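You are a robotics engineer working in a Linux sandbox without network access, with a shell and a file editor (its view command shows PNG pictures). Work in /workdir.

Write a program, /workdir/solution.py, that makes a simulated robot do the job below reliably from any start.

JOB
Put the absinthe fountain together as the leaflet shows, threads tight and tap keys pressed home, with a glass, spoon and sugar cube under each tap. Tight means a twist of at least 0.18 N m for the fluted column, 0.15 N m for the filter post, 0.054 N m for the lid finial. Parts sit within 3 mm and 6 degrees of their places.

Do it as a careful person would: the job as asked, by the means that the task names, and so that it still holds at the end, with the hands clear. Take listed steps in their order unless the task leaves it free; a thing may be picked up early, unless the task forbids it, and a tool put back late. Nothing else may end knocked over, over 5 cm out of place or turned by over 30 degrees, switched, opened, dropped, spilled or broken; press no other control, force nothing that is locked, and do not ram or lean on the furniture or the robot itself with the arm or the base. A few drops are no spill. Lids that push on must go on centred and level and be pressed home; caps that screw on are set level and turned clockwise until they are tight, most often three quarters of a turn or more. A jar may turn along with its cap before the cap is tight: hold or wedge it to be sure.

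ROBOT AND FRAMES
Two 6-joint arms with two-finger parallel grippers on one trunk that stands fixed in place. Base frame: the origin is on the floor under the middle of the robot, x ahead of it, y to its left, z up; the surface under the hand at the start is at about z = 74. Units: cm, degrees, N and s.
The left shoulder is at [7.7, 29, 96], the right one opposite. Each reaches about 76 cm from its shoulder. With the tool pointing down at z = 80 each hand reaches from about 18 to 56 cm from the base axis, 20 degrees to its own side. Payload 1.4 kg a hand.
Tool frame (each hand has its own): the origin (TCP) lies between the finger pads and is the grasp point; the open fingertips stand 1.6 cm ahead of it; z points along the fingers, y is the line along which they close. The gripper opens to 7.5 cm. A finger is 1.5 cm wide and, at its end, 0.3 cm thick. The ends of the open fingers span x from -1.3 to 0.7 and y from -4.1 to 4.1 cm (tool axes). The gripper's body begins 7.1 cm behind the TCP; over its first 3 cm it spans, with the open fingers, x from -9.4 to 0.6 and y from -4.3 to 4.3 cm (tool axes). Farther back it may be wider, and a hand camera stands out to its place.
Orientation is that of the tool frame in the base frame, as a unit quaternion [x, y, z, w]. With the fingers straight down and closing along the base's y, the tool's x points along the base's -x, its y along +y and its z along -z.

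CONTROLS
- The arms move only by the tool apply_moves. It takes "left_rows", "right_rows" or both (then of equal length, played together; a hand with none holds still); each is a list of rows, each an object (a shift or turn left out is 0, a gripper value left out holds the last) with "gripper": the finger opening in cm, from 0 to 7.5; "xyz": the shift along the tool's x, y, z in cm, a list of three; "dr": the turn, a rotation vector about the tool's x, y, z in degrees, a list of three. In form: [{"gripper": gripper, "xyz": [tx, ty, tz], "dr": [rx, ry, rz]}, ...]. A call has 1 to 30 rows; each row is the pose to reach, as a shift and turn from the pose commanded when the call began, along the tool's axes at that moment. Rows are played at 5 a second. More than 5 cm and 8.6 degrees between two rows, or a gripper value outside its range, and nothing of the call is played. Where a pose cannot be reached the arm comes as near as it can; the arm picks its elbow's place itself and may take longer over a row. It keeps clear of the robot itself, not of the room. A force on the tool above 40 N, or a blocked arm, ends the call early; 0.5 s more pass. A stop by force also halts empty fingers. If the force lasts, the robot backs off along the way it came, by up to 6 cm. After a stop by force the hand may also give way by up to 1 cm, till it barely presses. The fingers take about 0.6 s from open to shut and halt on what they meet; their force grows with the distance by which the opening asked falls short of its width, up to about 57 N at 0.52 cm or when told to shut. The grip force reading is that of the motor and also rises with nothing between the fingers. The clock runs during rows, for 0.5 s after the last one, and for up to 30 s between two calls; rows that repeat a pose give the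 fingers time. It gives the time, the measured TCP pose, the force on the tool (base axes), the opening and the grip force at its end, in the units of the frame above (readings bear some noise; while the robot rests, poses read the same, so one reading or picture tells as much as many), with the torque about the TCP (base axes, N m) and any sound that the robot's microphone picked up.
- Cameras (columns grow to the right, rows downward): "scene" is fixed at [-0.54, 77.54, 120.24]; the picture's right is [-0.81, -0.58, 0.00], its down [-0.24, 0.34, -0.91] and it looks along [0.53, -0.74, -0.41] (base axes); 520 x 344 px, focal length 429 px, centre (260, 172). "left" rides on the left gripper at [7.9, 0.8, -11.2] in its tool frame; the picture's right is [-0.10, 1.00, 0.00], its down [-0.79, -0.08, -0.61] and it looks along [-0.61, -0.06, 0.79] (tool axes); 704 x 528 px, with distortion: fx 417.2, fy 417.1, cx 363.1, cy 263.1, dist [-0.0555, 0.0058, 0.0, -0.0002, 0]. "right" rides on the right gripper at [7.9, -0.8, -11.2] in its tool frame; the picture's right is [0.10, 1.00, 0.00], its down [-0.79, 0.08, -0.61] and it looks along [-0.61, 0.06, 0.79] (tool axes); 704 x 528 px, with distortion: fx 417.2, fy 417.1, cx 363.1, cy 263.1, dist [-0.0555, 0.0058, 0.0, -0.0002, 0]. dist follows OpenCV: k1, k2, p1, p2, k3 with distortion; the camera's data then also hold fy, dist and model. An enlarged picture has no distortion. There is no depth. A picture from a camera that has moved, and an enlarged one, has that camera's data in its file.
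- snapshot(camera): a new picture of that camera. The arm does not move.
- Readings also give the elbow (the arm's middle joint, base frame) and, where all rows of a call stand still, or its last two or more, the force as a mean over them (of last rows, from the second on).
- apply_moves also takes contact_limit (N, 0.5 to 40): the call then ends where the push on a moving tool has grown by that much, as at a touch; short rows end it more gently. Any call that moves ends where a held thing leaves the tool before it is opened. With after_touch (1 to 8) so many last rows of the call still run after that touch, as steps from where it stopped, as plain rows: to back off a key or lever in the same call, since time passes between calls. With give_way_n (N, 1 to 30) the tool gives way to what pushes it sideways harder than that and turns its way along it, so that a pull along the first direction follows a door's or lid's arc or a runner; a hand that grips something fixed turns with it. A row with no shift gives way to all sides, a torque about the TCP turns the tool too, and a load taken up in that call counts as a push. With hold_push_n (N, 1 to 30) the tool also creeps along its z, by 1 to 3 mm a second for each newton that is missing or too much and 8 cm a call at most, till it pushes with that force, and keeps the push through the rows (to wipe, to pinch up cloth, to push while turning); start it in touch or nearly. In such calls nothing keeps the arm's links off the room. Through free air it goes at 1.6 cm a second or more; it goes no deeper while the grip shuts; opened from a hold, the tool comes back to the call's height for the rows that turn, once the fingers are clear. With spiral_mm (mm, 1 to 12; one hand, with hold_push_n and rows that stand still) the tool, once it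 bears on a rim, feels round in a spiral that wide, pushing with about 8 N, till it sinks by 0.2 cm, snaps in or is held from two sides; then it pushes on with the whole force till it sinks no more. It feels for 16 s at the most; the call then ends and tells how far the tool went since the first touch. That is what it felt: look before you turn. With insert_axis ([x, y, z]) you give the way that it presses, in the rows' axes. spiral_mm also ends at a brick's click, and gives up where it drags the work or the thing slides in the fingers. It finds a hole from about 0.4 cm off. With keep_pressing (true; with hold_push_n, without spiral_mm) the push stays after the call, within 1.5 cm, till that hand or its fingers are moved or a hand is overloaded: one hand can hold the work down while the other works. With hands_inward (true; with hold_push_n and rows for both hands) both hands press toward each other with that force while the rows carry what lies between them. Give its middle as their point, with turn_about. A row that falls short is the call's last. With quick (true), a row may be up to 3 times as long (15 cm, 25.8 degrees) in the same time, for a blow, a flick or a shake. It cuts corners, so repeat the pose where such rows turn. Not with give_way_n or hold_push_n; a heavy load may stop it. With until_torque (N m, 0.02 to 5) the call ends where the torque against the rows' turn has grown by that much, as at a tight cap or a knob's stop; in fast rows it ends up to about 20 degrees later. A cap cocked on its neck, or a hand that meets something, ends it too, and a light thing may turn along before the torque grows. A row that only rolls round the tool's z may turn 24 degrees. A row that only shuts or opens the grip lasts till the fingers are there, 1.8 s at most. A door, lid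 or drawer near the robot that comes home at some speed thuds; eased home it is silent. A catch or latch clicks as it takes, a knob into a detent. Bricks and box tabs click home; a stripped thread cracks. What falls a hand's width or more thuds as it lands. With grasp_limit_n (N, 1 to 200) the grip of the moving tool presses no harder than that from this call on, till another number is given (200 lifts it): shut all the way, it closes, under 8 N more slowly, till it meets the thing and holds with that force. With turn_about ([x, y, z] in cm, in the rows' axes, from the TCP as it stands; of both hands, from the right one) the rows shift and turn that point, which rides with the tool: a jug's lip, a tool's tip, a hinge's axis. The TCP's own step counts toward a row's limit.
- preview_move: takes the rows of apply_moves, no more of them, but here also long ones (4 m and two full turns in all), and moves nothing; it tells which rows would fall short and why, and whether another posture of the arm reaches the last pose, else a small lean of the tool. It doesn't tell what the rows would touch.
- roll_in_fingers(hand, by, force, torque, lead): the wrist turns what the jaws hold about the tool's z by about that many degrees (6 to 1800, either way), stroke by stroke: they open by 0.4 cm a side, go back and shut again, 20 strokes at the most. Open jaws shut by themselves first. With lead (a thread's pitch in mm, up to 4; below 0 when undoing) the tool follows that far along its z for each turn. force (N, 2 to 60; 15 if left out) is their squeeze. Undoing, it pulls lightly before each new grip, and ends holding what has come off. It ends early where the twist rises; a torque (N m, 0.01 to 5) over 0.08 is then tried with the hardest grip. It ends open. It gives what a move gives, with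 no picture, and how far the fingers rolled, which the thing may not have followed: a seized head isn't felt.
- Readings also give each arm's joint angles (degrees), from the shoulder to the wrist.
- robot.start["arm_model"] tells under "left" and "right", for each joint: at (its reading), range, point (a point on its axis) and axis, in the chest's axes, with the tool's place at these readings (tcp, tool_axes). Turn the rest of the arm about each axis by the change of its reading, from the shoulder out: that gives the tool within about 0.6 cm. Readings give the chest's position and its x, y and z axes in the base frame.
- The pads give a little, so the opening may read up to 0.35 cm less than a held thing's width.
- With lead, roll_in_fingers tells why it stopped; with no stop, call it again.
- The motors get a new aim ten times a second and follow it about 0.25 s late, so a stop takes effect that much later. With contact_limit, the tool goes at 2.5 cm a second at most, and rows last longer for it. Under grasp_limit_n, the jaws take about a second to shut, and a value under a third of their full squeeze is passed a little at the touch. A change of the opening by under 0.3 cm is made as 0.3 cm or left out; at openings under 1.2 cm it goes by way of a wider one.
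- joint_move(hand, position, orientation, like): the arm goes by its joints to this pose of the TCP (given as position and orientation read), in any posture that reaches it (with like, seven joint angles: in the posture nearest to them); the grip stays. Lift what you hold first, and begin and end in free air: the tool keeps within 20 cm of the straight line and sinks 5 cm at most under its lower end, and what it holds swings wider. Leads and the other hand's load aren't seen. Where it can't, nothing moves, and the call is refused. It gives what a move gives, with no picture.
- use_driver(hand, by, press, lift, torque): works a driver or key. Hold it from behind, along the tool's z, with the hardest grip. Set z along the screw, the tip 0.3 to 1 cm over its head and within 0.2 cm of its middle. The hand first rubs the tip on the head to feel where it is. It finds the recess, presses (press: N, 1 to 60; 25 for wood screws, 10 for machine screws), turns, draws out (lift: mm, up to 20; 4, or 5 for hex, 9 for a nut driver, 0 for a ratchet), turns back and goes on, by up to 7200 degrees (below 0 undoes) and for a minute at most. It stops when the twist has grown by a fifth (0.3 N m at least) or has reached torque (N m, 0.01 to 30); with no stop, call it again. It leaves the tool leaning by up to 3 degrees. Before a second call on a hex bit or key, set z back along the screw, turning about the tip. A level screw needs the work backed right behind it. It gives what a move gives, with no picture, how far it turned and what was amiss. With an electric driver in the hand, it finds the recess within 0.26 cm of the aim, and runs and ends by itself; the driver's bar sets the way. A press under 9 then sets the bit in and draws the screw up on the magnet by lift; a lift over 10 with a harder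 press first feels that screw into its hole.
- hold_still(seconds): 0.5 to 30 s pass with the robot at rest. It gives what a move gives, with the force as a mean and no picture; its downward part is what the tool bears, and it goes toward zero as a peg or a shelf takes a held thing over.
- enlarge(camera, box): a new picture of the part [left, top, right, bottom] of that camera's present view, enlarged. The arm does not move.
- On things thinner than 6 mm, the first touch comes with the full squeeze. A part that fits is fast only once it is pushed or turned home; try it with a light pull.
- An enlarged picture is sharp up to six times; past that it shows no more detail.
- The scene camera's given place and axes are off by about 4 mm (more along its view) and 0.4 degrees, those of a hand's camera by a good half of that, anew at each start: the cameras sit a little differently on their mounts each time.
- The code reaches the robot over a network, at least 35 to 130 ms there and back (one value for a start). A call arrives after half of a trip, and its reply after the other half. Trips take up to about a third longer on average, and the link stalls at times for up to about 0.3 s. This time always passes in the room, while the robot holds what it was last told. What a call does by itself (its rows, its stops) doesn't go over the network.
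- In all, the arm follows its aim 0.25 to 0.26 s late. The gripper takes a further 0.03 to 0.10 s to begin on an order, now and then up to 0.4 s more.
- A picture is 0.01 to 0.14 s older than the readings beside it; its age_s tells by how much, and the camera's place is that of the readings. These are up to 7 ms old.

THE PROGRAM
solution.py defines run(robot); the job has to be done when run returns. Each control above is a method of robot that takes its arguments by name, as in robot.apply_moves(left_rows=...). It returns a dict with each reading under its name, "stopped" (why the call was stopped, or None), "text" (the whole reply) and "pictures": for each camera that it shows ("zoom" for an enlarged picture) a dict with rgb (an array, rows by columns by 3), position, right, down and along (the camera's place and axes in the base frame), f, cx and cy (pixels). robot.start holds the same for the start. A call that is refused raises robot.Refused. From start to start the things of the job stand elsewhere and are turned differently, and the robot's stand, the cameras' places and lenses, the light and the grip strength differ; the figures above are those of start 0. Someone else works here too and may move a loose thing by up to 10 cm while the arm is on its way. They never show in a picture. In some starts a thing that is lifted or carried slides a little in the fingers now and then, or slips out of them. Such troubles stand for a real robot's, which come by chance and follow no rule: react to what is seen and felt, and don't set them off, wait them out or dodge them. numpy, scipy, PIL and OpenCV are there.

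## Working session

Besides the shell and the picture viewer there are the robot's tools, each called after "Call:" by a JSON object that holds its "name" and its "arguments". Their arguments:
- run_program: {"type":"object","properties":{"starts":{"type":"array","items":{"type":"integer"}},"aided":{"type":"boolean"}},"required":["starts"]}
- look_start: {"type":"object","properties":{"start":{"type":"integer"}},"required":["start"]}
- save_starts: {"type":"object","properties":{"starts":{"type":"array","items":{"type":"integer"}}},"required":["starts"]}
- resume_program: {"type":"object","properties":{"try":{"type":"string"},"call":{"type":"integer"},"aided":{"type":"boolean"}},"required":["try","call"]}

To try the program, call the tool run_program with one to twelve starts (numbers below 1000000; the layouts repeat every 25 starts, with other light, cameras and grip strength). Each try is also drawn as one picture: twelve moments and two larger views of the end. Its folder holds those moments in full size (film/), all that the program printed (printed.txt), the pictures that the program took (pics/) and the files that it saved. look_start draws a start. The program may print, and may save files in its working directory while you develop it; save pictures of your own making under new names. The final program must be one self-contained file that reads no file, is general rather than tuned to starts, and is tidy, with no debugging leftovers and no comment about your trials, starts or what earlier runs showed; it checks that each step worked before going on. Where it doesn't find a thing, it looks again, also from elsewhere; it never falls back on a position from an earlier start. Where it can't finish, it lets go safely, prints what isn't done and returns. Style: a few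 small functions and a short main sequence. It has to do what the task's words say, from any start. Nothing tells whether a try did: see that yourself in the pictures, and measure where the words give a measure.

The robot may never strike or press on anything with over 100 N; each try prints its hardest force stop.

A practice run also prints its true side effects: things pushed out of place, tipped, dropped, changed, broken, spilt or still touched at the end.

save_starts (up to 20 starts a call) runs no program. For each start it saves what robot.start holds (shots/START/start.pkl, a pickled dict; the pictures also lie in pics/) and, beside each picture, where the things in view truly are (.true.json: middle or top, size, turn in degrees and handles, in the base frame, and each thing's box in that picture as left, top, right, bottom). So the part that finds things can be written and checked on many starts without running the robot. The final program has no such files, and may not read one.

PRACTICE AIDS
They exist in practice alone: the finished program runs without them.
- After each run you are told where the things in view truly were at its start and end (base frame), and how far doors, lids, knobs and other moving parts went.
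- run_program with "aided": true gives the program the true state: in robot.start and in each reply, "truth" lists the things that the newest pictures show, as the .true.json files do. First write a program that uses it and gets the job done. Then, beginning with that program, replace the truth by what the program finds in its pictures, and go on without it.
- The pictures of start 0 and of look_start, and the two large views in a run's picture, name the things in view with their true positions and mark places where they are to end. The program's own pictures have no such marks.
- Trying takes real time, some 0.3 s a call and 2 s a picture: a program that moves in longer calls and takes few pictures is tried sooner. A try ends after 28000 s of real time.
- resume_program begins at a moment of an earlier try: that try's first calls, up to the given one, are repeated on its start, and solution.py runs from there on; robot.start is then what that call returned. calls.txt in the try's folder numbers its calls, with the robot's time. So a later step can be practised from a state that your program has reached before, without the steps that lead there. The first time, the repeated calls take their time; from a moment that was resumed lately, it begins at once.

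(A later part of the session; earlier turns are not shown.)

```bash
cd /workdir; cat src/k_plan.py
```

```text
# ---------------------------------------------------------------- choosing grips

class Hold:
    """One way to hold a part: a tool pose in its axes, with the fingertips `depth` beyond that pose's origin.

    It serves for `use`: "fit" (up to the part's place), "move" (about the table) or "grab" (the same, but it
    may shift the part). The tool leaves it backward or `upward`. It may set the part down leaning by up to `tip`.
    """

    def __init__(self, T, cost, depth, width, squeeze, spare=2.0, upward=False, tip=0, use="fit"):
        self.pose = T @ pose((0.45 * depth - 0.22, 0, depth - 1.6))
        self.cost, self.width, self.squeeze, self.opening = cost, width, squeeze, min(WIDE, width + spare)
        self.upward, self.tip, self.use = upward, tip, use

    def fits(self, opening):
        """Whether fingers that have shut to that opening hold the part."""
        return abs(opening - self.width) < (1.6 if self.use == "grab" else 0.45) and opening > 0.2

    def away(self, T, distance=3.5):
        """The tool's pose T, drawn back from the part."""
        return rise(distance) @ T if self.upward else rise(0.15 * distance) @ T @ rise(-distance)


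PITCHES = (-60, -52, -44, -35, -25, -18, -10, 0, 8, 14, 18, 22, 26, 30, 33, 36, 38, 40, 42, 44, 46, 48, 51, 55, 60, 66, 74, 84,
           96, 108, 118)


def holds(point, pitches, *details, yaws=(0,), leans=(0,), roll=0, cost=0, **more):
    """Holds of a part at one point; pitches gives the least, the best and the greatest, leans turn round its x."""
    low, best, high = pitches
    return [Hold(pose(point, (aside, 0, 0)) @ aimed((0, 0, 0), yaw, pitch, roll),
                 cost + abs(pitch - best) / 50 + abs(wrap(yaw, 90)) / 80 + abs(aside) / 15, *details, **more)
            for pitch in PITCHES if low <= pitch <= high for yaw in yaws for aside in leans]


def grabs(height):
    """Holds of any small part from any side, in the axes of the table under it."""
    return [Hold(aimed(height * UP, yaw, pitch), 3 - pitch / 50, 0.5, 2.4, 8, use="grab")
            for pitch in PITCHES[15:25] for yaw in range(0, 360, 15)]


HOLDS = {
    "foot": holds((0, 0, 2.05), (33, 55, 84), 0.6, 2.6, 25),
    "column": holds((0, 0, 10.5), (0, 44, 60), 0.9, 2.8, 30) + holds((0, 0, 13.5), (14, 44, 66), 0.8, 0.76, 40, cost=4)
    + holds((0, 0, 8.2), (0, 22, 36), 0.9, 2.3, 45, 1.6, cost=1.5),
    "knop": holds((0, 0, 1.15), (36, 55, 84), 0.6, 3.2, 15) + holds((0, 0, 0.8), (0, 18, 26), 0.6, 3.2, 15, cost=1),
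    "crosspiece": holds((0, 0, 2.4), (33, 55, 84), 0.7, 3.4, 40, 1.6, yaws=(0, 18, -18, 33, -33))
    + holds((3.4, 0, 2.05), (60, 74, 96), 0.7, 0.76, 50, 1.3, yaws=[180], leans=(20, -20, 38, -38, 52, -52), use="move")
    + holds((3.4, 0, 2.05), (74, 84, 84), 0.7, 0.76, 50, 1.3, yaws=[180], leans=(135, -135), cost=-5, use="move"),
    "gasket": holds((0, 0, 0.5), (36, 51, 84), 0.3, 3.6, 6),
    "bowl": holds((0, 4.3, 8.4), (14, 36, 51), 1.0, 0.5, 25, 1.8, True, yaws=(0, 180)),
    "post": holds((0, 0, 7.2), (44, 51, 66), 0.5, 2.6, 30, 1.2, True) + holds((0, 0, 7.7), (36, 46, 46), 0.35, 2.6, 30, 1.0, True, cost=1)
    + holds((0, 0, 6.9), (-60, 22, 26), 0.6, 2.6, 30, 1.3, use="move")
    + holds((0, 0, 6.9), (0, 0, 51), 0.6, 2.6, 30, 1.3, roll=180, use="move"),
    "lid": holds((0, 0, 3.1), (30, 42, 74), 0.6, 1.8, 35, tip=6),
    "finial": holds((0, 0, 0.7), (-25, 14, 40), 0.6, 2.2, 20, 1.6) + grabs(1.2),
    "key": holds((0, 0, 2.25), (-25, 0, 18), 0.35, 2.3, 30, 1.6, yaws=[90]) + grabs(1.05),
    "saucer": holds((0, 0, 1.6), (33, 40, 74), 0.6, 5.8, 15, 1.4, tip=4),
    "glass": holds((0, 0, 7.5), (14, 22, 40), 1.2, 5.9, 12),
    "spoon": holds((8.2, 0, 0.1), (36, 51, 66), 0.7, 1.2, 20, yaws=[180])
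    + holds((9, 0, 0.1), (60, 60, 84), 0.7, 1.3, 20, upward=True, yaws=[180], leans=(0, 12, -12, 22, -22), cost=0.4)
    + holds((8.2, 0, 0.1), (74, 96, 118), 0.7, 1.2, 20, 1.3, leans=(0, 12, -12, 24, -24, 34, -34), use="move"),
    "sugar": holds((-0.2, 0, 1.3), (33, 38, 74), 0.35, 1.6, 6, 1.6, tip=10) + grabs(1.2),
}
# The turns about their axes that leave things the same; the others are round.
PERIODS = {"crosspiece": 180, "key": 180, "sugar": 90, "spoon": 360}
# The tilts at which parts may be put down on the table, if not just upright.
RESTS = {"post": (0, 91), "column": (0, 90), "crosspiece": (0, 90), "finial": (103,), "key": (104,)}
Move = collections.namedtuple("Move", "merit thing arm hold grip place pose")


class Place:
    """A pose for a part in the axes of a base (None: the table); entry is the height at which the two first meet."""

    def __init__(self, base, seat, entry=0.0):
        self.base, self.seat, self.entry = base, seat, entry

    @property
    def pose(self):
        return self.seat if self.base is None else self.base.pose @ self.seat


def over_table(T, opening):
    """Tool poses, raised a little where the fingertips would meet the table."""
    tips = np.array([(x, y * opening / 2, 1.6, 1) for x in (0.75, -0.3) for y in (1, -1)])
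    out = T.copy()
    out[..., 2, 3] += np.clip(TABLE + 0.1 - (T[..., 2, :] @ tips.T).min(-1), 0, 0.3)
    return out


def best_pose(space, hold, poses, costs, opening, lift):
    """At which of some tool poses it is best to be, to draw back and to lift, as (merit, index); None if at none."""
    poses = over_table(poses, opening)
    q = space.arm.postures(np.array([poses, hold.away(poses), rise(lift) @ poses]))
    slack, best = space.arm.slack(q).min(0), None
    bounds = 0.7 * np.log((2 + np.clip(slack, 0, 23)) / 25) - 0.004 * abs(q[0, :, 4] - 90) - costs
    for i in sorted(np.flatnonzero(slack > 1), key=lambda i: -bounds[i]):
        room = 1.2
        for posture, width in zip(q[:, i], (opening, opening, hold.width)):
            if room > 0.2 and (best is None or bounds[i] + np.log(room / 1.2) > best[0]):
                room = min(room, space.room(posture, [width]))
        if room > 0.2 and (best is None or bounds[i] + np.log(room / 1.2) > best[0]):
            best = bounds[i] + np.log(room / 1.2), i
    return best


def leaning(shape, hold, angle):
    """A held part, leaning by that angle with the tool and with its lowest point as low as before."""
    T = pose(turn=hold.pose[:3, 1] * angle)
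    return rise(-apply(T, shape.cloud)[:, 2].min()) @ T if angle else T


def ground(shape, T):
    """The table under the middle of a thing at T, turned as the thing is."""
    return pose((*apply(T, shape.middle)[:2], TABLE), (0, 0, heading(T[:3, 2 if lean(T) > 30 else 0])))


def whim(thing):
    """Some chance in the choices for a thing, so that what went wrong isn't tried the same way again."""
    return RNG.normal(0, 0.2 * min(thing.mishaps, 3))


def ways(spaces, thing, T, choices, lift=2.0, last=False):
    """For each (arm, hold) that can have a thing at about T: the merit, and the thing's pose in T's axes."""
    out, spins = {}, np.array([spin(turn) for turn in range(0, 360, PERIODS.get(thing.kind, 8))])
    for arm, hold in choices:
        if thing.kind == "post" and hold.use == "fit" and lean(T) > 30:
            continue  # too short a grip to lift it level
        turns = (inv(T) @ ground(thing.shape, T))[None] if hold.use == "grab" else spins
        tips = [0, -0.5, -1] if last and hold.tip else [0]
        poses = np.concatenate([turns @ leaning(thing.shape, hold, tip * hold.tip) for tip in tips])
        best = best_pose(spaces[arm], hold, T @ poses @ hold.pose, (hold.cost - np.repeat(tips, len(turns))) / 2,
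                         hold.width + 0.9 if last else hold.opening, lift)
        if best:
            out[arm, hold] = best[0] + whim(thing), poses[best[1]]
    return out


def free_places(world, thing):
    """Places where a thing can be put down for a while: on the table, not behind the plinth; a spoon on a glass or its rest."""
    others = np.concatenate([apply(t.pose, t.shape.cloud) for t in world.things if t is not thing])
    tree, spots, places = cKDTree(others[:, :2]), table_grid(AREA, 2, 0).reshape(-1, 3), []
    if thing.kind == "spoon":
        glasses = [t for t in world.things if t.kind == "glass" and t not in [u.parent for u in world.things if u is not thing]]
        places = [Place(glass, thing.place.seat @ spin(turn)) for glass in glasses for turn in range(0, 360, 15)]
        places = [p for p in places if np.linalg.norm(others - apply(p.pose, (9, 0, 0)), axis=1).min() > 4]
        return places + [Place(None, thing.home)] * (thing.parent is not None)
    beside, before, _ = apply(inv(world.plinth.pose), spots).T
    spots = spots[(world.top.gap(spots) < 0) & (before > 4 - abs(beside)) & (np.linalg.norm(spots - thing.position, axis=1) > 5)]
    reach = np.min([abs(np.linalg.norm((spots - arm.origin[:3, 3])[:, :2], axis=1) - 42) for arm in world.arms], 0)
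    worth = np.minimum(tree.query(spots[:, :2])[0], 6) - 0.15 * reach - 0.05 * abs(spots[:, 1])
    for _ in range(14 if thing.kind in RESTS else 24):
        spot = spots[np.argmax(worth)]
        worth[np.linalg.norm(spots - spot, axis=1) < 6] = -99
        places += [Place(None, pose(spot, (0, 0, yaw)) @ rest_pose(thing.kind, tilt)) for tilt in RESTS.get(thing.kind, [0])
                   for yaw in range(0, 360 if tilt else PERIODS.get(thing.kind, 1), 30)]
    return [p for p in places if tree.query(apply(p.seat, thing.shape.cloud[::5])[:, :2])[0].min() > 2]


def lift_of(thing):
    """How far a thing has to be lifted to be free."""
    return thing.place.entry + 0.6 if thing.parent is thing.place.base else 2.2 if thing.kind in ("column", "gasket") else 1.3


def spaces_for(world, touching, ignoring=()):
    return {arm: Space(arm, touching=touching, postures=(), ignoring=ignoring) for arm in world.arms}


def plan_move(world, thing, direct=True, ignoring=()):
    """The first move on a thing's best way to its place, with up to two stops (or at least one) for a new grip."""
    goal, spaces = thing.place, spaces_for(world, [thing], ignoring)
    choices = list(itertools.product(world.arms, HOLDS[thing.kind]))
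    start = ways(spaces_for(world, [thing, thing.parent], ignoring), thing, thing.pose, choices, lift_of(thing))
    end = ways(spaces_for(world, [thing, goal.base], ignoring), thing, goal.pose,
               [key for key in choices if key[1].use == "fit"], goal.entry + 0.5, True)
    onward, moves = {key: (value, goal, X) for key, (value, X) in end.items()}, []
    for count in range(3):
        moves += [Move(start[key][0] + value, thing, *key, start[key][1] @ key[1].pose, place, X @ inv(start[key][1]))
                  for key, (value, place, X) in onward.items() if key in start and (direct or count)]
        if count == 2 or not start or any(move.merit > (-3, -8)[count] for move in moves):
            return max(moves, key=lambda move: move.merit, default=None)
        later = dict(sorted(onward.items(), key=lambda x: -x[1][0])[:24])
        worth = {stop: max((value + later[key][0] - 1.5 for key, (value, _) in ways(spaces, thing, stop.pose, later).items()),
                           default=-99) for stop in free_places(world, thing)}
        wanted, onward = sorted(start, key=lambda key: -start[key][0])[:24], {}
        wanted += [key for key in choices if key[1].use != "grab" and key not in wanted and count == 0]
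        for stop in [stop for stop in sorted(worth, key=worth.get, reverse=True)[:24] if worth[stop] > -99]:
            for key, (value, X) in ways(spaces, thing, stop.pose, wanted).items():
                if key not in onward or value + worth[stop] > onward[key][0]:
                    onward[key] = value + worth[stop], stop, X


def next_move(world, thing, direct=True):
    """The next move of a thing toward its place or, if another part is on it or in the way, of that part."""
    for load in world.things:
        if load.parent is thing:
            return next_move(world, load, False)
    move, others = plan_move(world, thing, direct), [t for t in world.loose if t is not thing]
    if move is None or move.merit < -7:
        free = plan_move(world, thing, direct, others)
        if free and others and (move is None or free.merit > move.merit + 2):
            tools = [thing.pose @ free.grip, free.place.pose @ free.pose @ free.grip]
            tree = cKDTree(np.concatenate([apply(X, shape.cloud) for T in tools for near in (T, free.hold.away(T))
                                           for shape, X in free.arm.bodywork(free.arm.solve(near))]))
            move = plan_move(world, min(others, key=lambda t: tree.query(points_of(t))[0].min()), False) or move
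    if move is None:
        raise Blocked(f"found no way to move the {thing.kind}")
    return move


def shut_off(world, thing):
    """Whether the parts that come before a thing will make it hard to reach."""
    earlier = world.loose[:world.loose.index(thing)]
    was = [(t.parent, t.local) for t in earlier]
    for t in earlier:
        t.parent, t.local = t.place.base, t.place.seat
    spaces = spaces_for(world, [thing], [t for t in world.loose if t not in earlier + [thing]])
    found = ways(spaces, thing, thing.pose, itertools.product(world.arms, HOLDS[thing.kind]))
    for t, (parent, local) in zip(earlier, was):
        t.parent, t.local = parent, local
    return bool(earlier) and all(value + hold.cost / 2 < -1.2 for (_, hold), (value, _) in found.items())


def watch(world, worker, subjects, point, tools):
    """Takes the other arm out of the way of some tool poses, to where it sees a point on the subjects from aside of the first."""
    arm, postures = worker.other, [q for q in map(worker.solve, tools) if q is not None]
    space, ahead = Space(arm, postures=postures), unit(point - (tools[0] @ worker.camera.local)[:3, 3])
    solids = [(t.shape, t.pose) for t in world.things if t not in subjects] + worker.bodywork(postures[0])

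    def worth(T):
        q = arm.solve(T)
        if q is None or space.room(q) < 4:
            return 0
        seen, ray = sight(arm.camera, T @ arm.camera.local, point + 0.3 * UP, solids)
        return seen * (0.1 + norm(np.cross(ray, ahead))) * (0.6 + 0.4 * norm(ray[:2]))

    rated = sorted(((worth(T), T) for T in lookouts(arm, point, (12, 25, 40), (26, 34, 42))), key=lambda x: -x[0])
    if rated and worth(arm.tool.pose) > 0.85 * rated[0][0]:
        return
    for tried, T in enumerate([T for value, T in rated[:1] + rated[:40:5] if value > 0.3]):
        with contextlib.suppress(Failed):
            if tried or Space(arm).room(arm.solve(T)) < 3.5:
                world.park(arm if tried > 1 else worker)
            return arm.travel(T, 0)
    world.park(arm)
```

```bash
cd /workdir; cat src/m_hands.py
```

```text
# ---------------------------------------------------------------- picking and placing

# How far above their seats the threads and tapers catch.
CATCH = {"column": 0.5, "post": 0.6, "finial": 0.4, "key": 0.5}


def unsettle(base):
    """Allows for the shift of a base that lies loose, after work on it."""
    if base.kind in ("crosspiece", "lid", "saucer", "glass", "spoon"):
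        base.loosen([0.2, 0.2, 1.5, 0.08, 0.08, 0.02] if base.kind != "crosspiece" else [0.1, 0.1, 2.5, 0, 0, 0])


def inspect(world, cameras, thing):
    """Measures a thing and what it stands on; gives how well it fitted."""
    return world.look(cameras, [t for t in (thing.parent, thing) if t in world.things], points_of(thing))[thing]


def confirm(world, arm, thing):
    """Measures a thing from both hands, and makes sure that it is there."""
    if inspect(world, [arm.camera, arm.other.camera], thing) < SEEN:
        raise Lost(thing, f"the {thing.kind} is not where it should be")


def reach_for(world, arm, thing, hold, grip):
    """Puts the open fingers round a thing. The tool follows what is seen of its place and heading."""
    planned, under = thing.pose @ grip, ground(thing.shape, thing.pose)

    def target():
        T = ground(thing.shape, thing.pose) @ inv(under) @ planned
        return over_table(moved(T, apply(thing.pose, grip[:3, 3])), hold.opening)

    arm.approach(hold.away(planned), hold.opening)
    if thing.parent is None:
        thing.loosen([0, 0, 2, 0.15, 0.15, 0])
    confirm(world, arm, thing)
    arm.hold = hold
    arm.settle(hold.away(target(), 2), near=0.2, tries=3)
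    inspect(world, [arm.camera], thing)
    arm.settle(target(), near=0.12, tries=3)


def draw_back(arm, opening):
    """Opens the fingers, and takes them away from what they are round."""
    hold, arm.hold, arm.held = arm.hold, None, None
    arm.follow([arm.tool.angles])
    arm.grip(opening)
    arm.glide(hold.away(arm.tool.pose), 0.7)


def pick(world, move):
    """Takes a thing and lifts it."""
    thing, arm, hold, lift = move.thing, move.arm, move.hold, lift_of(move.thing)
    reach_for(world, arm, thing, hold, move.grip)
    with contextlib.suppress(Lost):  # the thing may swing round as the fingers shut
        arm.grip(0, hold.squeeze)
    arm.grip(0, rows=1)
    if not hold.fits(arm.opening):
        raise Lost(thing, f"missed the {thing.kind}")
    thing.hand_over(arm.tool)
    thing.loosen([1.5, 1.5, 2, 0.08, 0.15, 0.08])
    arm.held, arm.move = thing, move
    arm.glide(rise(lift) @ arm.tool.pose, 0.5)
    if hold.use != "grab":
        inspect(world, [arm.camera], thing)


def height_over(place, seat, thing):
    return (inv(place.pose) @ thing.pose)[2, 3] - seat[2, 3]


def stage(arm, place, seat):
    """Takes the held thing to where it has most room, a little above its place."""
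    space = Space(arm, postures=())
    poses = [place.pose @ rise(place.entry + height) @ seat @ inv(arm.held.local) for height in (0.5, 1, 1.5, 2)]
    arm.approach(max(poses, key=lambda T: space.room(arm.solve(T)) if arm.slack(arm.postures(T)) > 3 else -9))


def align(world, arm, place, seat, height, near):
    """Brings the held thing to that height over its seat."""
    thing, base, cameras = arm.held, place.base, [arm.camera, arm.other.camera, world.scene]
    for _ in range(5):
        radius, top = np.clip(thing.shape.cloud[:, 1].max(), 1.6, 5), height_over(place, seat, thing) + 1.8
        focus = apply(place.pose, np.r_[circle(radius, top, n=12), circle(radius, place.entry - 1.5, n=12)])
        scores = world.look(cameras, [base, thing], focus)
        if scores[base] < 0.5 and world.scene in cameras:
            if not has_stayed(world, world.plinth):
                raise Lost(world.plinth, "the fountain has been moved")
            if scores[base] < SEEN and base.kind in SETTING:
                confirm(world, arm, base)
        if scores[thing] < SEEN + 0.05 * (not thing.shape.clear):
            thing.loosen([6, 6, 6, 0.4, 0.1, 0.4])
            continue
        above, cameras = place.pose @ rise(height) @ seat, cameras[:2]
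        miss = apply(inv(above), thing.position)
        if norm(miss[:2]) < near and abs(miss[2]) < 0.2 and norm(turn_of(inv(above) @ thing.pose)) < 1.2:
            return
        arm.settle(above @ inv(thing.local), thing.local[:3, 3], near * 0.7)


def lower(arm, place, seat, height, push=0, step=0.25):
    """Lowers the held thing to that height over its seat; gives the height that it got to."""
    arm.slide(place.pose @ rise(height) @ seat @ inv(arm.held.local), step, push)
    *aside, height = apply(inv(place.pose @ pose(seat[:3, 3])), arm.held.position)
    if norm(aside) > 1.2:
        arm.slide(rise(place.entry + 1 - height) @ arm.tool.pose, 0.4)
        raise Lost(place.base, f"the {arm.held.kind} has been drawn aside")
    return height


def feel_round(arm, place, seat, radius):
    """Slides the held thing in a spiral over what it rests on, pressing lightly."""
    t = np.linspace(0, 1, 29)[1:]
    height, turns = height_over(place, seat, arm.held) - 0.3, 6 * np.pi * t ** 0.8
    path = [arm.solve(place.pose @ pose((r * np.cos(a), r * np.sin(a), height)) @ seat @ inv(arm.held.local))
            for r, a in zip(radius * np.minimum(0.3 + t, 5 - 5 * t), turns)]
    arm.follow([q for q in path if q is not None])


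def insert(world, arm, place, seat):
    """Threads the held thing onto its place, or sets it on it; seat is its pose in the place's axes."""
    thing, entry = arm.held, place.entry
    stop = CATCH.get(thing.kind, 0)
    first, inside = max(entry - 0.7, stop - 0.15), max(entry - 0.35, stop + 0.2)
    stage(arm, place, seat)
    thing.loosen([2, 2, 2, 0.15, 0.1, 0.15])
    unsettle(place.base)
    for _ in range(4):
        align(world, arm, place, seat, entry + 0.35, 0.07)
        for radius in (0.3, 0.55, None):
            if lower(arm, place, seat, first) < inside or entry == 0:
                if any(lower(arm, place, seat, stop, push, 0.4) < stop + 0.2 for push in ((0.7, 2, 4) if entry else [0])):
                    return
            if radius:
                feel_round(arm, place, seat, radius)
        arm.glide(place.pose @ rise(entry + 0.4) @ seat @ inv(thing.local), 0.4)
        thing.loosen([1, 1, 1, 0.08, 0.06, 0.08])
    raise Failed(f"the {thing.kind} does not go in")


def set_down(arm, T):
    """Sets the held thing down on the table, at that pose."""
    goal = T @ inv(arm.held.local)
    arm.approach(rise(2) @ goal)
    arm.settle(rise(0.5) @ goal, near=0.15, tries=3)
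    arm.slide(rise(-0.15) @ goal, 0.2)


def deliver(world, arm, place, seat):
    """Puts the held thing at a place, lets go of it and sees where it has come to rest."""
    thing, hold, base = arm.held, arm.hold, place.base
    if base is None:
        set_down(arm, place.pose @ seat)
        thing.put(None, place.seat, spread_of(thing.kind, place.seat) * (1, 1, 1, 0.5, 0.5, 1))
    else:
        insert(world, arm, place, seat)
        thing.put(base, place.seat @ rise(CATCH.get(thing.kind, 0)), [1.2, 1.2, 3, 0.15, 0.15, 0.15])
        unsettle(base)
    draw_back(arm, min(WIDE, arm.opening + 0.9))
    if hold.use == "grab":
        raise Lost(thing, f"the {thing.kind} may have rolled")
    confirm(world, arm, thing)


def attend(world, move):
    """Has the other hand watch the place that a move leads to."""
    thing, place = move.thing, move.place
    start, goal = thing.pose @ move.grip, place.pose @ move.pose @ move.grip
    tools = [rise(place.entry) @ goal, rise(place.entry + 2) @ goal, goal, start, rise(lift_of(thing)) @ start]
    watch(world, move.arm, [thing, place.base], apply(place.pose, place.entry * UP), tools + [move.hold.away(T) for T in tools])


def carry(world, move):
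    """Makes one planned move."""
    attend(world, move)
    pick(world, move)
    deliver(world, move.arm, move.place, move.pose)


def get_rid(world, arm, places):
    """Puts the held thing at the best of some places that its grip allows. Gives whether there was one."""
    thing, hold = arm.held, arm.hold
    spaces = spaces_for(world, [thing] + [place.base for place in places])
    spaces[arm].load = spaces[arm].load[:0]
    options = [(value, place, X @ hold.pose @ inv(arm.move.grip)) for place in places
               for value, X in ways(spaces, thing, place.pose, [(arm, hold)], place.entry + 0.5, True).values()]
    if options:
        _, place, X = max(options, key=lambda option: option[0])
        arm.move = arm.move._replace(place=place, pose=X)
        attend(world, arm.move)
        deliver(world, arm, place, X)
    return bool(options)


# ---------------------------------------------------------------- screwing and pressing

# Each thread's pitch, the twist at which to stop, the squeeze that bears it, and the push on the part.
# The push on the finial keeps the lid from turning with it.
THREADS = {"column": (0.125, 0.3, 52, 1), "post": (0.125, 0.18, 36, 1), "finial": (0.1, 0.08, 35, 12)}


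def plan_strokes(world, thing):
    """The arm, the hold and the widest free arc of headings (clockwise) for turning a part on its thread."""
    spaces, turns, plans = spaces_for(world, [thing, thing.place.base]), np.arange(360, -360, -6), []
    spins = np.array([spin(turn) for turn in turns[:60]])
    for arm, hold in itertools.product(world.arms, [h for h in HOLDS[thing.kind] if h.use == "fit" and h.width > 2]):
        poses = thing.place.pose @ spins @ hold.pose
        q = arm.postures(np.array([poses, rise(1.2) @ poses, hold.away(rise(1) @ poses)]))
        free = [slack > 4 and spaces[arm].room(posture, [hold.width + 0.8]) > 0.3
                for posture, slack in zip(q[0], arm.slack(q[:2]).min(0))]
        for ok, run in itertools.groupby(range(120), lambda i: free[i % 60]):
            run = list(run)
            cut = max(0, len(run) - 23) // 2
            arc = turns[run[cut:len(run) - cut]]
            if ok and len(arc) > 3 and arm.slack(q[2, run[len(run) // 2] % 60]) > 2:
                plans.append((np.log(len(arc)) + 0.02 * cut - hold.cost / 2 + whim(thing), arm, hold, arc))
    if not plans:
        raise Failed(f"can't reach the {thing.kind} to turn it")
    return max(plans, key=lambda plan: plan[0])[1:]


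def arc_path(arm, thing, arc):
    path = [arm.solve(thing.pose @ spin(turn) @ arm.hold.pose) for turn in arc]
    if any(q is None for q in path):
        raise Failed(f"can't reach the {thing.kind} to turn it")
    return path


def stroke(arm, thing, arc, pitch, torque, squeeze, push):
    """Turns a part through an arc, or till it resists, and comes back with open fingers. Gives whether it resisted."""
    path, end, resists = arc_path(arm, thing, arc), len(arc) - 1, False
    arm.follow(path[:1], push, 0, True, grasp_limit_n=squeeze)
    if not arm.hold.fits(arm.opening):
        raise Failed(f"missed the {thing.kind}")
    try:
        arm.follow(path[1:] + path[-1:] * 2, [push] * end + [0, 0], until_torque=torque)
    except Resisted:
        end, resists = np.argmin(np.linalg.norm(path - arm.tool.angles, axis=1)), True
    arm.follow(path[end::-1] + path[:1], 0, arm.hold.width + 0.8, True)
    arm.trim(path[0])
    gap = height_over(thing.place, np.eye(4), thing)
    thing.local = rise(-np.clip(gap, 0, pitch * (arc[0] - arc[end]) / 360)) @ thing.local
    return resists


def screw(world, thing):
    """Turns a part till it has gone all the way down and twice resists with more than the twist that makes it tight."""
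    (pitch, torque, squeeze, push), place = THREADS[thing.kind], thing.place
    arm, hold, arc = plan_strokes(world, thing)
    tools = [thing.pose @ spin(turn) @ hold.pose for turn in np.roll(np.linspace(arc[0], arc[-1], 5), 3)]
    watch(world, arm, [thing, place.base], thing.position, tools + [hold.away(T) for T in tools])
    reach_for(world, arm, thing, hold, spin(arc[len(arc) // 2]) @ hold.pose)
    arm.follow(arc_path(arm, thing, arc[len(arc) // 2::-1]), 0, hold.width + 0.8, True)
    gap, stops = height_over(place, np.eye(4), thing), 0
    for _ in range(int(2.5 * CATCH[thing.kind] / pitch) + 5):
        count = 1 + (299 if gap > 0.05 else 120) // (arc[0] - arc[-1])
        resists = any(stroke(arm, thing, arc, pitch, torque, squeeze, push) for _ in range(count))
        thing.put(place.base, rise(height_over(place, np.eye(4), thing)) @ place.seat, [0.3, 0.3, 0, 0.03, 0.03, 0.1])
        unsettle(place.base)
        inspect(world, [arm.other.camera, arm.camera], thing)
        before, gap = gap, height_over(place, np.eye(4), thing)
        stops = (stops + resists) * (gap < 0.25)
        if stops > 1 or resists and stops and stroke(arm, thing, arc[:7], pitch, torque, squeeze, push):
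            arm.follow(arc_path(arm, thing, arc[:len(arc) // 2 + 1]))
            return draw_back(arm, arm.opening)
        if before - gap < 0.4 * pitch:
            squeeze, push = min(1.15 * squeeze, 60), min(1.15 * push, 16)
    raise Failed(f"the {thing.kind} does not come tight")


# A key goes home when it is squeezed together with the spout under it.
PINCHES = [Hold(aimed(0.9 * UP, yaw, 0, roll), 0, 0.7, 4.7, 36, 2.4) for yaw in range(0, 180, 10) for roll in (90, -90)]


def press_home(world, key):
    """Presses a key into its tap, till it snaps in or the fingers tell that it is all the way down."""
    options = ways(spaces_for(world, [key, key.parent]), key, key.pose, itertools.product(world.arms, PINCHES), 0)
    if not options:
        raise Failed("can't reach the key to press it")
    (arm, hold), (_, X) = max(options.items(), key=lambda option: option[1][0])
    tool = key.pose @ X @ hold.pose
    watch(world, arm, [key, key.parent], key.position + UP, [tool, hold.away(tool)])
    reach_for(world, arm, key, hold, rise(-0.2) @ X @ hold.pose)
    if not any("snap" in arm.grip(0, squeeze, rows=6)["text"] or 4.3 < arm.opening < 4.6 for squeeze in (hold.squeeze, 60)):
        raise Failed("the key does not go home")
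    draw_back(arm, hold.opening)
    key.put(key.parent, key.place.seat, [0.3, 0.3, 3, 0.03, 0.03, 0.15])
    confirm(world, arm, key)
```

```bash
cd /workdir; cat src/r_job.py; cat tools/dev.py; cat tools/trace*.py
```

```text
# ---------------------------------------------------------------- the job

# The leaflet's steps: the part, what it goes on, its height on that, and how far above that the two first meet.
LEAFLET = [("foot", "plinth", 1.6, 3.4), ("column", "plinth", 3.8, 1.2), ("knop", "column", 10.8, 6.8),
           ("crosspiece", "column", 12.4, 5.2), ("gasket", "column", 15.4, 2.2), ("bowl", "column", 15.9, 1.7),
           ("post", "column", 16.3, 1.3), ("lid", "bowl", 8.4, 0.6), ("finial", "lid", 3.4, 1.0),
           ("key", "crosspiece", 1.8, 1.2), ("saucer", "plinth", 1.1, 0.5), ("glass", "saucer", 0.3, 1.1),
           ("spoon", "glass", 10.5, 0.0), ("sugar", "spoon", 0.2, 0.0)]
SETTING = ("saucer", "glass", "spoon", "sugar")
TAP = 10
# Spoons lie across the plinth. The crosspiece is set ahead by the little that tightening the post drags it.
YAWS = {"spoon": 90, "crosspiece": 1.2}


def find_things(world):
    """Finds all the things, and makes sure of the parts that were not clear."""
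    world.wake()
    with world.aloft():
        take_stock(world, world.survey())
        for thing in world.things[1:]:
            if thing.kind in HOLDS and thing.doubtful and not is_there(world, thing):
                find_again(world, thing)


def assign_places(world):
    """Gives each part its place, and lists the parts in the leaflet's order; of a pair, the left one comes first."""
    def all_of(kind):
        return sorted((t for t in world.things if t.kind == kind), key=lambda t: -t.position[1])

    for kind, base, height, entry in LEAFLET:
        parts, bases = all_of(kind), all_of(base)
        offsets = (TAP, -TAP) if len(parts) > len(bases) else (0, 0)
        for part, base, offset in zip(parts, bases * 2, offsets):
            part.home, part.place = part.pose, Place(base, pose((offset, 0, height), (0, 0, YAWS.get(kind, 0))), entry)
            world.loose.append(part)
    world.parts = list(world.loose)


def in_place(part, share):
    """Whether a part is at its place, within a share of the 3 mm and 6 degrees allowed.

    What a pin guides gets more room; the crosspiece gets less, as its turn shifts the taps.
    """
    T = inv(part.place.pose) @ part.pose
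    yaw = wrap(heading(T[:3, 0]), PERIODS.get(part.kind, 0.1)) * (2.5 if part.kind == "crosspiece" else 1)
    aside, above = norm(T[:2, 3]) / (1 if part.kind in SETTING else 2.5), T[2, 3] - 1.5 * CATCH.get(part.kind, 0)
    return part.parent is part.place.base and max(aside / 0.3, above / 0.4, np.hypot(lean(T), yaw) / 6) < share


def centre(world, place):
    """Shifts a place halfway from its base's middle to the spot under the tap, so that small errors don't add up."""
    T = inv(world.plinth.pose) @ place.base.pose
    x, _, z = apply(T, place.seat[2, 3] * UP)
    place.seat[:2, 3] = np.clip(apply(inv(T), (np.copysign(TAP, x), 0, z))[:2] / 2, -0.12, 0.12)


def fetch(world, part):
    """One move toward having a part at a place from which it can be taken later."""
    move = next_move(world, part, False)
    carry(world, move)
    return move.thing is part


def mount(world, part):
    """One step toward having a part at its place and fastened. Gives whether it is so."""
    if not in_place(part, min(0.55 + 0.05 * part.steps, 0.9)):
        if part.kind in SETTING[1:]:
            centre(world, part.place)
        carry(world, next_move(world, part))
        return False
    if part.kind in THREADS:
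        screw(world, part)
    if part.kind == "key":
        press_home(world, part)
    return True


def free_hands(world, onward=False):
    """Puts down what the hands hold (onward: where it was to go, if they can), and takes them clear."""
    for arm in world.arms:
        thing = arm.held
        if thing and not (onward and get_rid(world, arm, [arm.move.place]) or get_rid(world, arm, free_places(world, thing))):
            raise Failed(f"found no room for the {thing.kind}")
        if arm.hold:
            draw_back(arm, arm.hold.opening)


def note_drop(arm):
    """The held thing has left the fingers: it has slid down to its seat, or lies on the table."""
    thing, place, arm.held = arm.held, arm.held.place, None
    if norm(apply(inv(place.pose), thing.position)[:2]) < 2:
        thing.put(place.base, place.seat, LOOSE * (2, 2, 1, 0.5, 0.5, 6))
    else:
        thing.put(None, ground(thing.shape, thing.pose), LOOSE)


def recover(world, mishap):
    """Makes good a step that went wrong, and what goes wrong in doing so."""
    lost = []
    for _ in range(4):
        print("Trouble:", mishap)
        thing = getattr(mishap, "thing", None)
        lost += [thing] * (thing not in lost + [None, world.plinth])
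        try:
            for arm in world.arms:
                if thing and arm.held is thing:
                    note_drop(arm)
                if arm.hold and not arm.held:
                    draw_back(arm, arm.hold.opening)
            shifted = not has_stayed(world, world.plinth)
            if shifted:
                find_again(world, world.plinth)
            free_hands(world, shifted)
            while lost:
                find_again(world, lost[0])
                del lost[0]
            return
        except Failed as another:
            mishap = another
    raise mishap


def attempt(world, step, part):
    """Takes one step for a part, and makes good what goes wrong. Gives what the step tells."""
    part.steps += 1
    if part.steps > 16:
        raise Failed(f"gave up on the {part.kind}")
    try:
        return step(world, part)
    except Failed as mishap:
        part.mishaps += 1
        recover(world, mishap)


def clear_ways(world):
    """Moves the parts that the rising fountain would shut off."""
    for part in world.parts:
        for _ in range(4):
            if not shut_off(world, part) or attempt(world, fetch, part):
                break


def review(world):
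    """Looks at the table setting from several sides, and finds again what isn't seen there."""
    for sugar in world.parts[-2:]:
        stack = [part for part in world.parts if part.kind in SETTING and part in lineage(sugar)]
        focus = np.concatenate([points_of(part) for part in stack])
        for part in stack:
            unsettle(part)
        looks = [world.look([camera], stack, focus) for camera in world.circle_round(stack[1:], stack[1].centre, 2)]
        for part in stack:
            if looks and max(scores[part] for scores in looks) < SEEN:
                recover(world, Lost(part, f"the {part.kind} is not at its place"))


def assemble(world):
    """Mounts the parts in order. Those of the table setting that are seen to have shifted are set again."""
    while world.loose:
        if attempt(world, mount, world.loose[0]):
            del world.loose[0]
        if not world.loose:
            review(world)
        world.loose = [part for part in world.parts if part in world.loose or part.kind in SETTING and not in_place(part, 0.95)]


def run(robot):
    world = World(robot)
    try:
        find_things(world)
        assign_places(world)
        clear_ways(world)
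        assemble(world)
        print("The fountain is ready.")
    except (Failed, robot.Refused) as reason:
        print(f"Stopped: {reason}. Not done:", ", ".join(part.kind for part in world.loose) or "all of it")
    for finish in (free_hands, World.stand_back):
        with contextlib.suppress(Failed, robot.Refused):
            finish(world)
exec(open('/workdir/tools/lib.py').read())
import traceback, io
DEV=dict(calls=0,pics=0,log=None,t0=time.time(),rt=0,truth=None,save=True,last=None,names=[])
def log(*a):
    if DEV['log'] is None: DEV['log']=open('log.txt','w')
    print('[%d]'%DEV['calls'],*a,file=DEV['log'],flush=True)
class Rec:
    def __init__(s,robot): s.r=robot; s.start=robot.start; s.Refused=robot.Refused
    def __getattr__(s,n):
        def f(**k):
            t=time.time()
            try: r=getattr(s.r,n)(**k)
            finally: DEV['calls']+=1; DEV['rt']+=time.time()-t
            if 'truth' in r: DEV['truth']=r['truth']['things'] if isinstance(r['truth'],dict) else r['truth']
            if n in('snapshot','enlarge'):
                DEV['pics']+=1
            else:
                DEV['last']=r
                for line in r['text'].splitlines():
                    if any(w in line.lower() for w in('sound','heard','click','thud','crack','stopp','out of reach','leant')): log('TEXT',line)
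            return r
        return f
class Pick(pickle.Pickler):
    def persistent_id(s,o):
        if isinstance(o,Shape): return ([k for k,v in SHAPES.items() if v is o]+['none'])[0]
        if isinstance(o,Rec): return 'robot'
class Unp(pickle.Unpickler):
    def persistent_load(s,k): return s.robot if k=='robot' else SHAPES.get(k)
    def find_class(s,m,n): return globals()[n] if n in ('World','Arm','Body','Joints','Filter','Picture','Place','Hold','Hull','Move') else super().find_class(m,n)
def checkpoint(w,name):
    import types
    m=sys.modules.setdefault(World.__module__,types.ModuleType(World.__module__))
    for c in(World,Arm,Body,Joints,Filter,Picture,Place,Hold,Hull,Move): setattr(m,c.__name__,c)
    key=tuple(round(float(v),2) for a in('left','right') for v in DEV['last'][a+'_position'])
    with open('ck_%s_%d.pkl'%(name,DEV['calls']),'wb') as f: pickle.dump((key,DEV['calls'],DEV['last']['time_s']),f); Pick(f).dump(w)
    log('CHECKPOINT',name)
def patch(w):
    w.wary=False; w.cameras=[w.scene]+[a.camera for a in w.arms]
    for a in w.arms: a.state=(a.tool.read,a.opening); a.trimmed=getattr(a,'trimmed',a.tool.angles)
    for t in w.things: t.home=getattr(t,'home',t.pose)
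    for t in w.things: t.steps=getattr(t,'steps',0)
    if not hasattr(w,'parts'):
        for t in w.things: t.mishaps=0
        for a in w.arms: a.hold=None
        w.parts=[t for k,*_ in LEAFLET for t in sorted(w.things,key=lambda t:(t in w.loose,w.loose.index(t) if t in w.loose else 0)) if t.kind==k]
    return w
def resume(robot):
    key=np.array([v for a in('left','right') for v in robot.start.get(a+'_position',[0]*3)])
    for p in sorted(glob.glob('/workdir/runs/*/ck_*.pkl'),reverse=True):
        with open(p,'rb') as f:
            k,n,t=pickle.load(f)
            if abs(key-k).max()<.05:
                u=Unp(f); u.robot=robot; w=patch(u.load()); DEV['calls']=n; DEV['last']=robot.start; print('resumed',p[14:]); return w
    raise SystemExit('no checkpoint')
def mark(w,name):
    r=w.robot.hold_still(seconds=.5)
    for a in w.arms: a.sense(r)
    checkpoint(w,name)
_measure=World.measure
def measure(w,picture,thing,*a,**k):
    before=inv(picture.camera.pose)@thing.pose
    fit=_measure(w,picture,thing,*a,**k); fit.used=fit.score>SEEN
    if not hasattr(picture,'free') and DEV['save']:
        if not hasattr(picture,'im'): picture.im=bgr(picture); picture.n=DEV['calls']; picture.fits=[]
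        bl=w.blockers(picture.camera,thing)
        px=visible_edges(picture,thing.shape,fit.pose,bl)[0]
        for u in px: cv2.circle(picture.im,tuple((u*16).astype(int)),22,(0,255,0) if fit.used else (0,0,255),-1,cv2.LINE_AA,4)
        os.makedirs('ov',exist_ok=True); cv2.imwrite('ov/%04d.jpg'%picture.n,picture.im)
        d=apply(fit.pose,thing.shape.middle)-apply(before,thing.shape.middle)
        log('  see',picture.camera.kind,thing.kind,'%.2f/%.2f n=%d'%(fit.score,fit.least,len(px)),'shift',d,'turn %.1f'%norm(fit.twist[:3]))
        picture.fits.append((thing.kind,fit.pose,fit.score,[(t.kind,inv(picture.camera.pose)@t.pose) for t in w.things if t is not thing],[T for s,T in bl[-11:]]))
        with open('ov/%04d.pkl'%picture.n,'wb') as f: pickle.dump(dict(f=picture.f,centre=picture.centre,warp=picture.warp,cam=picture.camera.kind,pose=picture.camera.pose,fits=picture.fits,jpg=cv2.imencode('.jpg',picture.rgb,[1,95])[1]),f)
    return fit
World.measure=measure
def traced(name,show=lambda *a,**k:''):
    owner,attr=(globals()[name.split('.')[0]],name.split('.')[1]) if '.' in name else (None,name)
    f=getattr(owner,attr) if owner else globals()[attr]
    def g(*a,**k):
        try: r=f(*a,**k)
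        except Failed as e: log(attr,'FAILED',e); raise
        log(attr,show(r,*a,**k)); return r
    setattr(owner,attr,g) if owner else globals().__setitem__(attr,g)
def miss(arm,goal): return 'miss %s %.1fdeg'%(arm.tool.pose[:3,3]-goal[:3,3],norm(turn_of(inv(goal)@arm.tool.pose)))
traced('Arm.slide',lambda r,arm,goal,*a,**k:'%s %s %s F%s'%(arm.name,miss(arm,goal),a,np.array(r[arm.name+'_ft_force'])))
traced('Arm.travel',lambda r,arm,goal,*a,**k:'%s to %s %s'%(arm.name,goal[:3,3],miss(arm,goal)))
traced('Arm.grip',lambda r,arm,*a,**k:'%s %s -> %.2f %.1fN'%(arm.name,a,arm.opening,DEV['last'][arm.name+'_grasp_force']))
for _f in sorted(glob.glob('/workdir/tools/trace*.py')): exec(open(_f).read())
def begin(robot):
    robot=Rec(robot)
    if robot.start.get('time_s',1)>0: return resume(robot)
    w=World(robot); find_things(w)
    r=robot.hold_still(seconds=.5)
    for a in w.arms: a.sense(r)
    assign_places(w); log('stock',[(t.kind,np.round(t.position,1).tolist(),round(lean(t.pose))) for t in w.things])
    checkpoint(w,'stock'); return w
def guard(f):
    def run(robot):
        try: f(begin(robot))
        except Failed as e: print('FAILED',e); log(traceback.format_exc())
        import resource
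        print('calls',DEV['calls'],'pics',DEV['pics'],'real %.0f robot %.0f cpu %.0f mem %.0f'%(time.time()-DEV['t0'],DEV['rt'],time.process_time(),resource.getrusage(0).ru_maxrss/1e3))
    return run
def whole(w):
    if DEV['calls']<70 and not getattr(w,'fetched',0):
        clear_ways(w); log('FETCHED')
        w.fetched=1
    assemble(w)
    w.stand_back()
    print('END',[t.kind for t in w.loose]); mark(w,'end')
def get(w,kind): return [t for t in w.things if t.kind==kind][0]
traced('lower',lambda r,arm,place,seat,h,*a:'to %.2f %s got %.2f lateral %s'%(h,a,r,(inv(place.pose@seat)@arm.held.pose)[:2,3]))
traced('feel_round',lambda r,arm,place,seat,rad:'%.2f got %.2f lateral %s'%(rad,height_over(place,seat,arm.held),(inv(place.pose@seat)@arm.held.pose)[:2,3]))
traced('align',lambda r,w,arm,place,seat,h,near:'%s'%untwist(inv(place.pose@rise(h)@seat)@arm.held.pose))
def show(p): return 'NONE' if p is None else '%s %s %s pitch %.0f merit %.1f to %s'%(p.thing.kind,p.arm.name,p.hold.use,np.degrees(np.arcsin(-p.hold.pose[2,2])),p.merit,'goal' if p.place is p.thing.place else p.place.pose[:3,3])
traced('next_move',lambda r,*a,**k:show(r))
traced('carry',lambda r,w,m:'%s off %s'%(m.thing.kind,untwist(inv(m.place.pose)@m.thing.pose)))
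traced('plan_strokes',lambda r,w,t:'%s pitch %.0f arc %s'%(r[0].name,np.degrees(np.arcsin(-r[1].pose[2,2])),r[2][[0,-1]]))
traced('stroke',lambda r,arm,t,*a,**k:'Tz %d h %.3f'%(r,height_over(t.place,np.eye(4),t)))
traced('find_again',lambda r,w,t:'%s at %s lean %.0f'%(t.kind,t.position,lean(t.pose)))
traced('Space.detour',lambda r,sp,a,b,need,s:'need %s %s'%(need,r and len(r)))
_pick=pick
def pick(w,m):
    b=m.arm.bias.copy(); g=Arm.glide; st={}
    def glide(s,*a):
        st['b']=s.bias.copy(); g(s,*a)
    Arm.glide=glide
    try: _pick(w,m)
    finally: Arm.glide=g
    arm=m.arm; d=(arm.bias-st['b']); d=d+np.clip(d*7/3,-.21,.21); L=levers(arm.side,arm.tool.angles,apply(arm.held.local,arm.held.shape.middle))@UP/100/STIFFNESS
    log('weight',m.thing.kind,'%.2f'%(WEIGHTS.get(m.thing.kind,0)+(L*d/DEAD_BAND**2).sum()/(L*L/DEAD_BAND**2).sum()),'in hand off',untwist(m.grip@m.thing.local))
_recover=recover
def recover(w,mishap):
    log('MISHAP',mishap,''.join(traceback.format_tb(mishap.__traceback__)).count('File') and [f.name for f in traceback.extract_tb(mishap.__traceback__) if f.name!='g'])
    _recover(w,mishap)
_mount=mount
def mount(w,part):
    r=_mount(w,part)
    if not r or part.kind in THREADS or part.kind=='key':
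        if r: log('off',part.kind,untwist(inv(part.place.pose)@part.pose))
        was=w.loose; w.loose=was[1:] if r else was; mark(w,part.kind+'done'*bool(r)); w.loose=was
    return r
traced('is_there',lambda r,w,t:'%s %s %s'%(t.kind,r,t.position))
_TopView=TopView; _take_stock=take_stock; _seek=seek
def dump(name,obj):
    import types
    m=sys.modules.setdefault(World.__module__,types.ModuleType(World.__module__))
    for c in(World,Arm,Body,Joints,Filter,Picture,Place,Hold,Hull,Move): setattr(m,c.__name__,c)
    with open(name,'wb') as f: Pick(f).dump(obj)
def take_stock(w,pics):
    import fcntl,gc,ctypes
    if isinstance(w.robot,Rec): dump('first.pkl',(w,pics))
    with open('/tmp/stock%d.lock'%(os.getpid()%2),'w') as f:
        fcntl.flock(f,fcntl.LOCK_EX); _take_stock(w,pics); pics.clear(); gc.collect(); ctypes.CDLL('libc.so.6').malloc_trim(0)
def seek(w,view,kinds,allowed,lost=None):
    if lost and isinstance(w.robot,Rec): dump('again_%d.pkl'%DEV['calls'],(w,view.pictures,view.area,lost))
    for k,T,fit in _seek(w,view,kinds,allowed,lost):
        if lost or fit<.36: log('seek',k,T[:3,3],'%.2f'%fit,len(view.pictures))
        yield k,T,fit
def log_truth():
    for t in DEV['truth'] or []: log('  TRUTH',t['name'],t['centre'],t['yaw'],t['tilt'],t['foot_top_z'])
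_recover2=recover
def recover(w,mishap):
    log_truth(); _recover2(w,mishap)
_follow=Arm.follow
def follow(arm,path,*a,**k):
    b=arm.bias.copy(); q0=arm.tool.angles.copy()
    try: return _follow(arm,path,*a,**k)
    finally:
        with open('joints.txt','a') as f: print(DEV['calls'],arm.name,len(path),*np.r_[q0,path[max(0,len(path)-4)],path[-1],arm.tool.angles,arm.command,arm.tool.read,b].round(3),file=f)
Arm.follow=follow
```

```bash
cd /workdir; export OMP_NUM_THREADS=1 OPENBLAS_NUM_THREADS=1; ls tmp/world*.pkl | wc -l; (python3 tools/sim.py 0 1 2 3 4 5 6 7 8 9 > tmp/simA.txt 2>&1 &) ; (python3 tools/sim.py 10 11 12 13 14 15 16 17 18 19 > tmp/simB.txt 2>&1 &); sleep 240; cat tmp/simA.txt tmp/simB.txt
```

```text
20
0 OK 123s suga:l46/-2> | glas:r26/-2> post:l-0/-4> post:l22/-2> glas:r22/-2> fini:rG/-4> spoo:r66/-2> suga:rG/-9>
1 OK 41s | post:l22/-6> key:lG/-4> spoo:r72/-2>x2
2 OK 52s | post:l22/-4> key:rG/-4> sauc:r40/-3 suga:l38/-3
10 OK 72s | post:l22/-2> fini:rG/-3> key:lG/-4> key:rG/-4>
11 OK 47s post:l26/-3> suga:rG/-5> | key:lG/-4> spoo:r84/-3>
12 OK 74s | post:l22/-2> fini:rG/-4> key:l-25/-4> spoo:r84/-3> suga:rG/-5>
```

```bash
cd /workdir; sleep 420; cat tmp/simA.txt tmp/simB.txt; ls runs/037_start0/ck_*
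```

```text
0 OK 123s suga:l46/-2> | glas:r26/-2> post:l-0/-4> post:l22/-2> glas:r22/-2> fini:rG/-4> spoo:r66/-2> suga:rG/-9>
1 OK 41s | post:l22/-6> key:lG/-4> spoo:r72/-2>x2
2 OK 52s | post:l22/-4> key:rG/-4> sauc:r40/-3 suga:l38/-3
3 OK 54s | post:l26/-4> key:lG/-5> spoo:r84/-2> suga:r40/-3
4 OK 97s post:l26/-4> | colu:r40/-5 cros:r65/-3> fini:lG/-4> key:l-25/-5> spoo:r65/-4>
5 OK 71s | suga:r55/-3> post:l22/-3> key:lG/-4> suga:r40/-3 suga:r74/-4>
6 OK 124s cros:r49/-7> | post:r-0/-4> post:r22/-2> fini:lG/-4> key:lG/-5>x2 key:lG/-4> spoo:r77/-3> spoo:r84/-2> suga:r66/-5>
7 OK 70s | post:l22/-2> fini:rG/-4> key:rG/-4> spoo:r58/-3
8 FAILED gave up on the crosspiece 29s !!  found no way to move the key next_move ;x4 | !! knop:r40/-2 found no way to move the crosspiece next_move ;x16
10 OK 72s | post:l22/-2> fini:rG/-3> key:lG/-4> key:rG/-4>
11 OK 47s post:l26/-3> suga:rG/-5> | key:lG/-4> spoo:r84/-3>
12 OK 74s | post:l22/-2> fini:rG/-4> key:l-25/-4> spoo:r84/-3> suga:rG/-5>
13 OK 66s | post:r26/-5> fini:rG/-4> key:l-25/-3> key:r-18/-3> spoo:r84/-2> suga:l40/-3>
14 OK 63s | cros:l65/-3> post:l22/-3> key:lG/-5> spoo:r56/-5> suga:rG/-6> suga:r40/-3 suga:r44/-3
15 OK 127s colu:r44/-2> post:l-0/-5> suga:l48/-2> | post:l22/-2> fini:lG/-4> key:l-18/-4> sauc:r51/-3> spoo:r77/-2> spoo:r84/-2>
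16 OK 91s knop:r42/-4> | cros:l65/-3> post:l22/-3> key:lG/-4> key:r-10/-3> sauc:r46/-3> spoo:r84/-2> suga:r38/-3
17 OK 76s | post:r22/-3> fini:rG/-3> key:rG/-5>
runs/037_start0/ck_bowl_396.pkl
runs/037_start0/ck_column_151.pkl
runs/037_start0/ck_columndone_209.pkl
runs/037_start0/ck_crosspiece_327.pkl
runs/037_start0/ck_end_1272.pkl
runs/037_start0/ck_finial_606.pkl
runs/037_start0/ck_finial_685.pkl
runs/037_start0/ck_finialdone_753.pkl
runs/037_start0/ck_foot_112.pkl
runs/037_start0/ck_gasket_367.pkl
runs/037_start0/ck_glass_1007.pkl
runs/037_start0/ck_glass_972.pkl
runs/037_start0/ck_key_792.pkl
runs/037_start0/ck_key_859.pkl
runs/037_start0/ck_keydone_810.pkl
runs/037_start0/ck_keydone_873.pkl
runs/037_start0/ck_knop_253.pkl
runs/037_start0/ck_knop_282.pkl
runs/037_start0/ck_lid_582.pkl
runs/037_start0/ck_post_422.pkl
runs/037_start0/ck_post_455.pkl
runs/037_start0/ck_postdone_553.pkl
runs/037_start0/ck_saucer_907.pkl
runs/037_start0/ck_saucer_939.pkl
runs/037_start0/ck_spoon_1037.pkl
runs/037_start0/ck_spoon_1068.pkl
runs/037_start0/ck_spoon_1114.pkl
runs/037_start0/ck_stock_76.pkl
runs/037_start0/ck_sugar_1191.pkl
runs/037_start0/ck_sugar_1268.pkl
```

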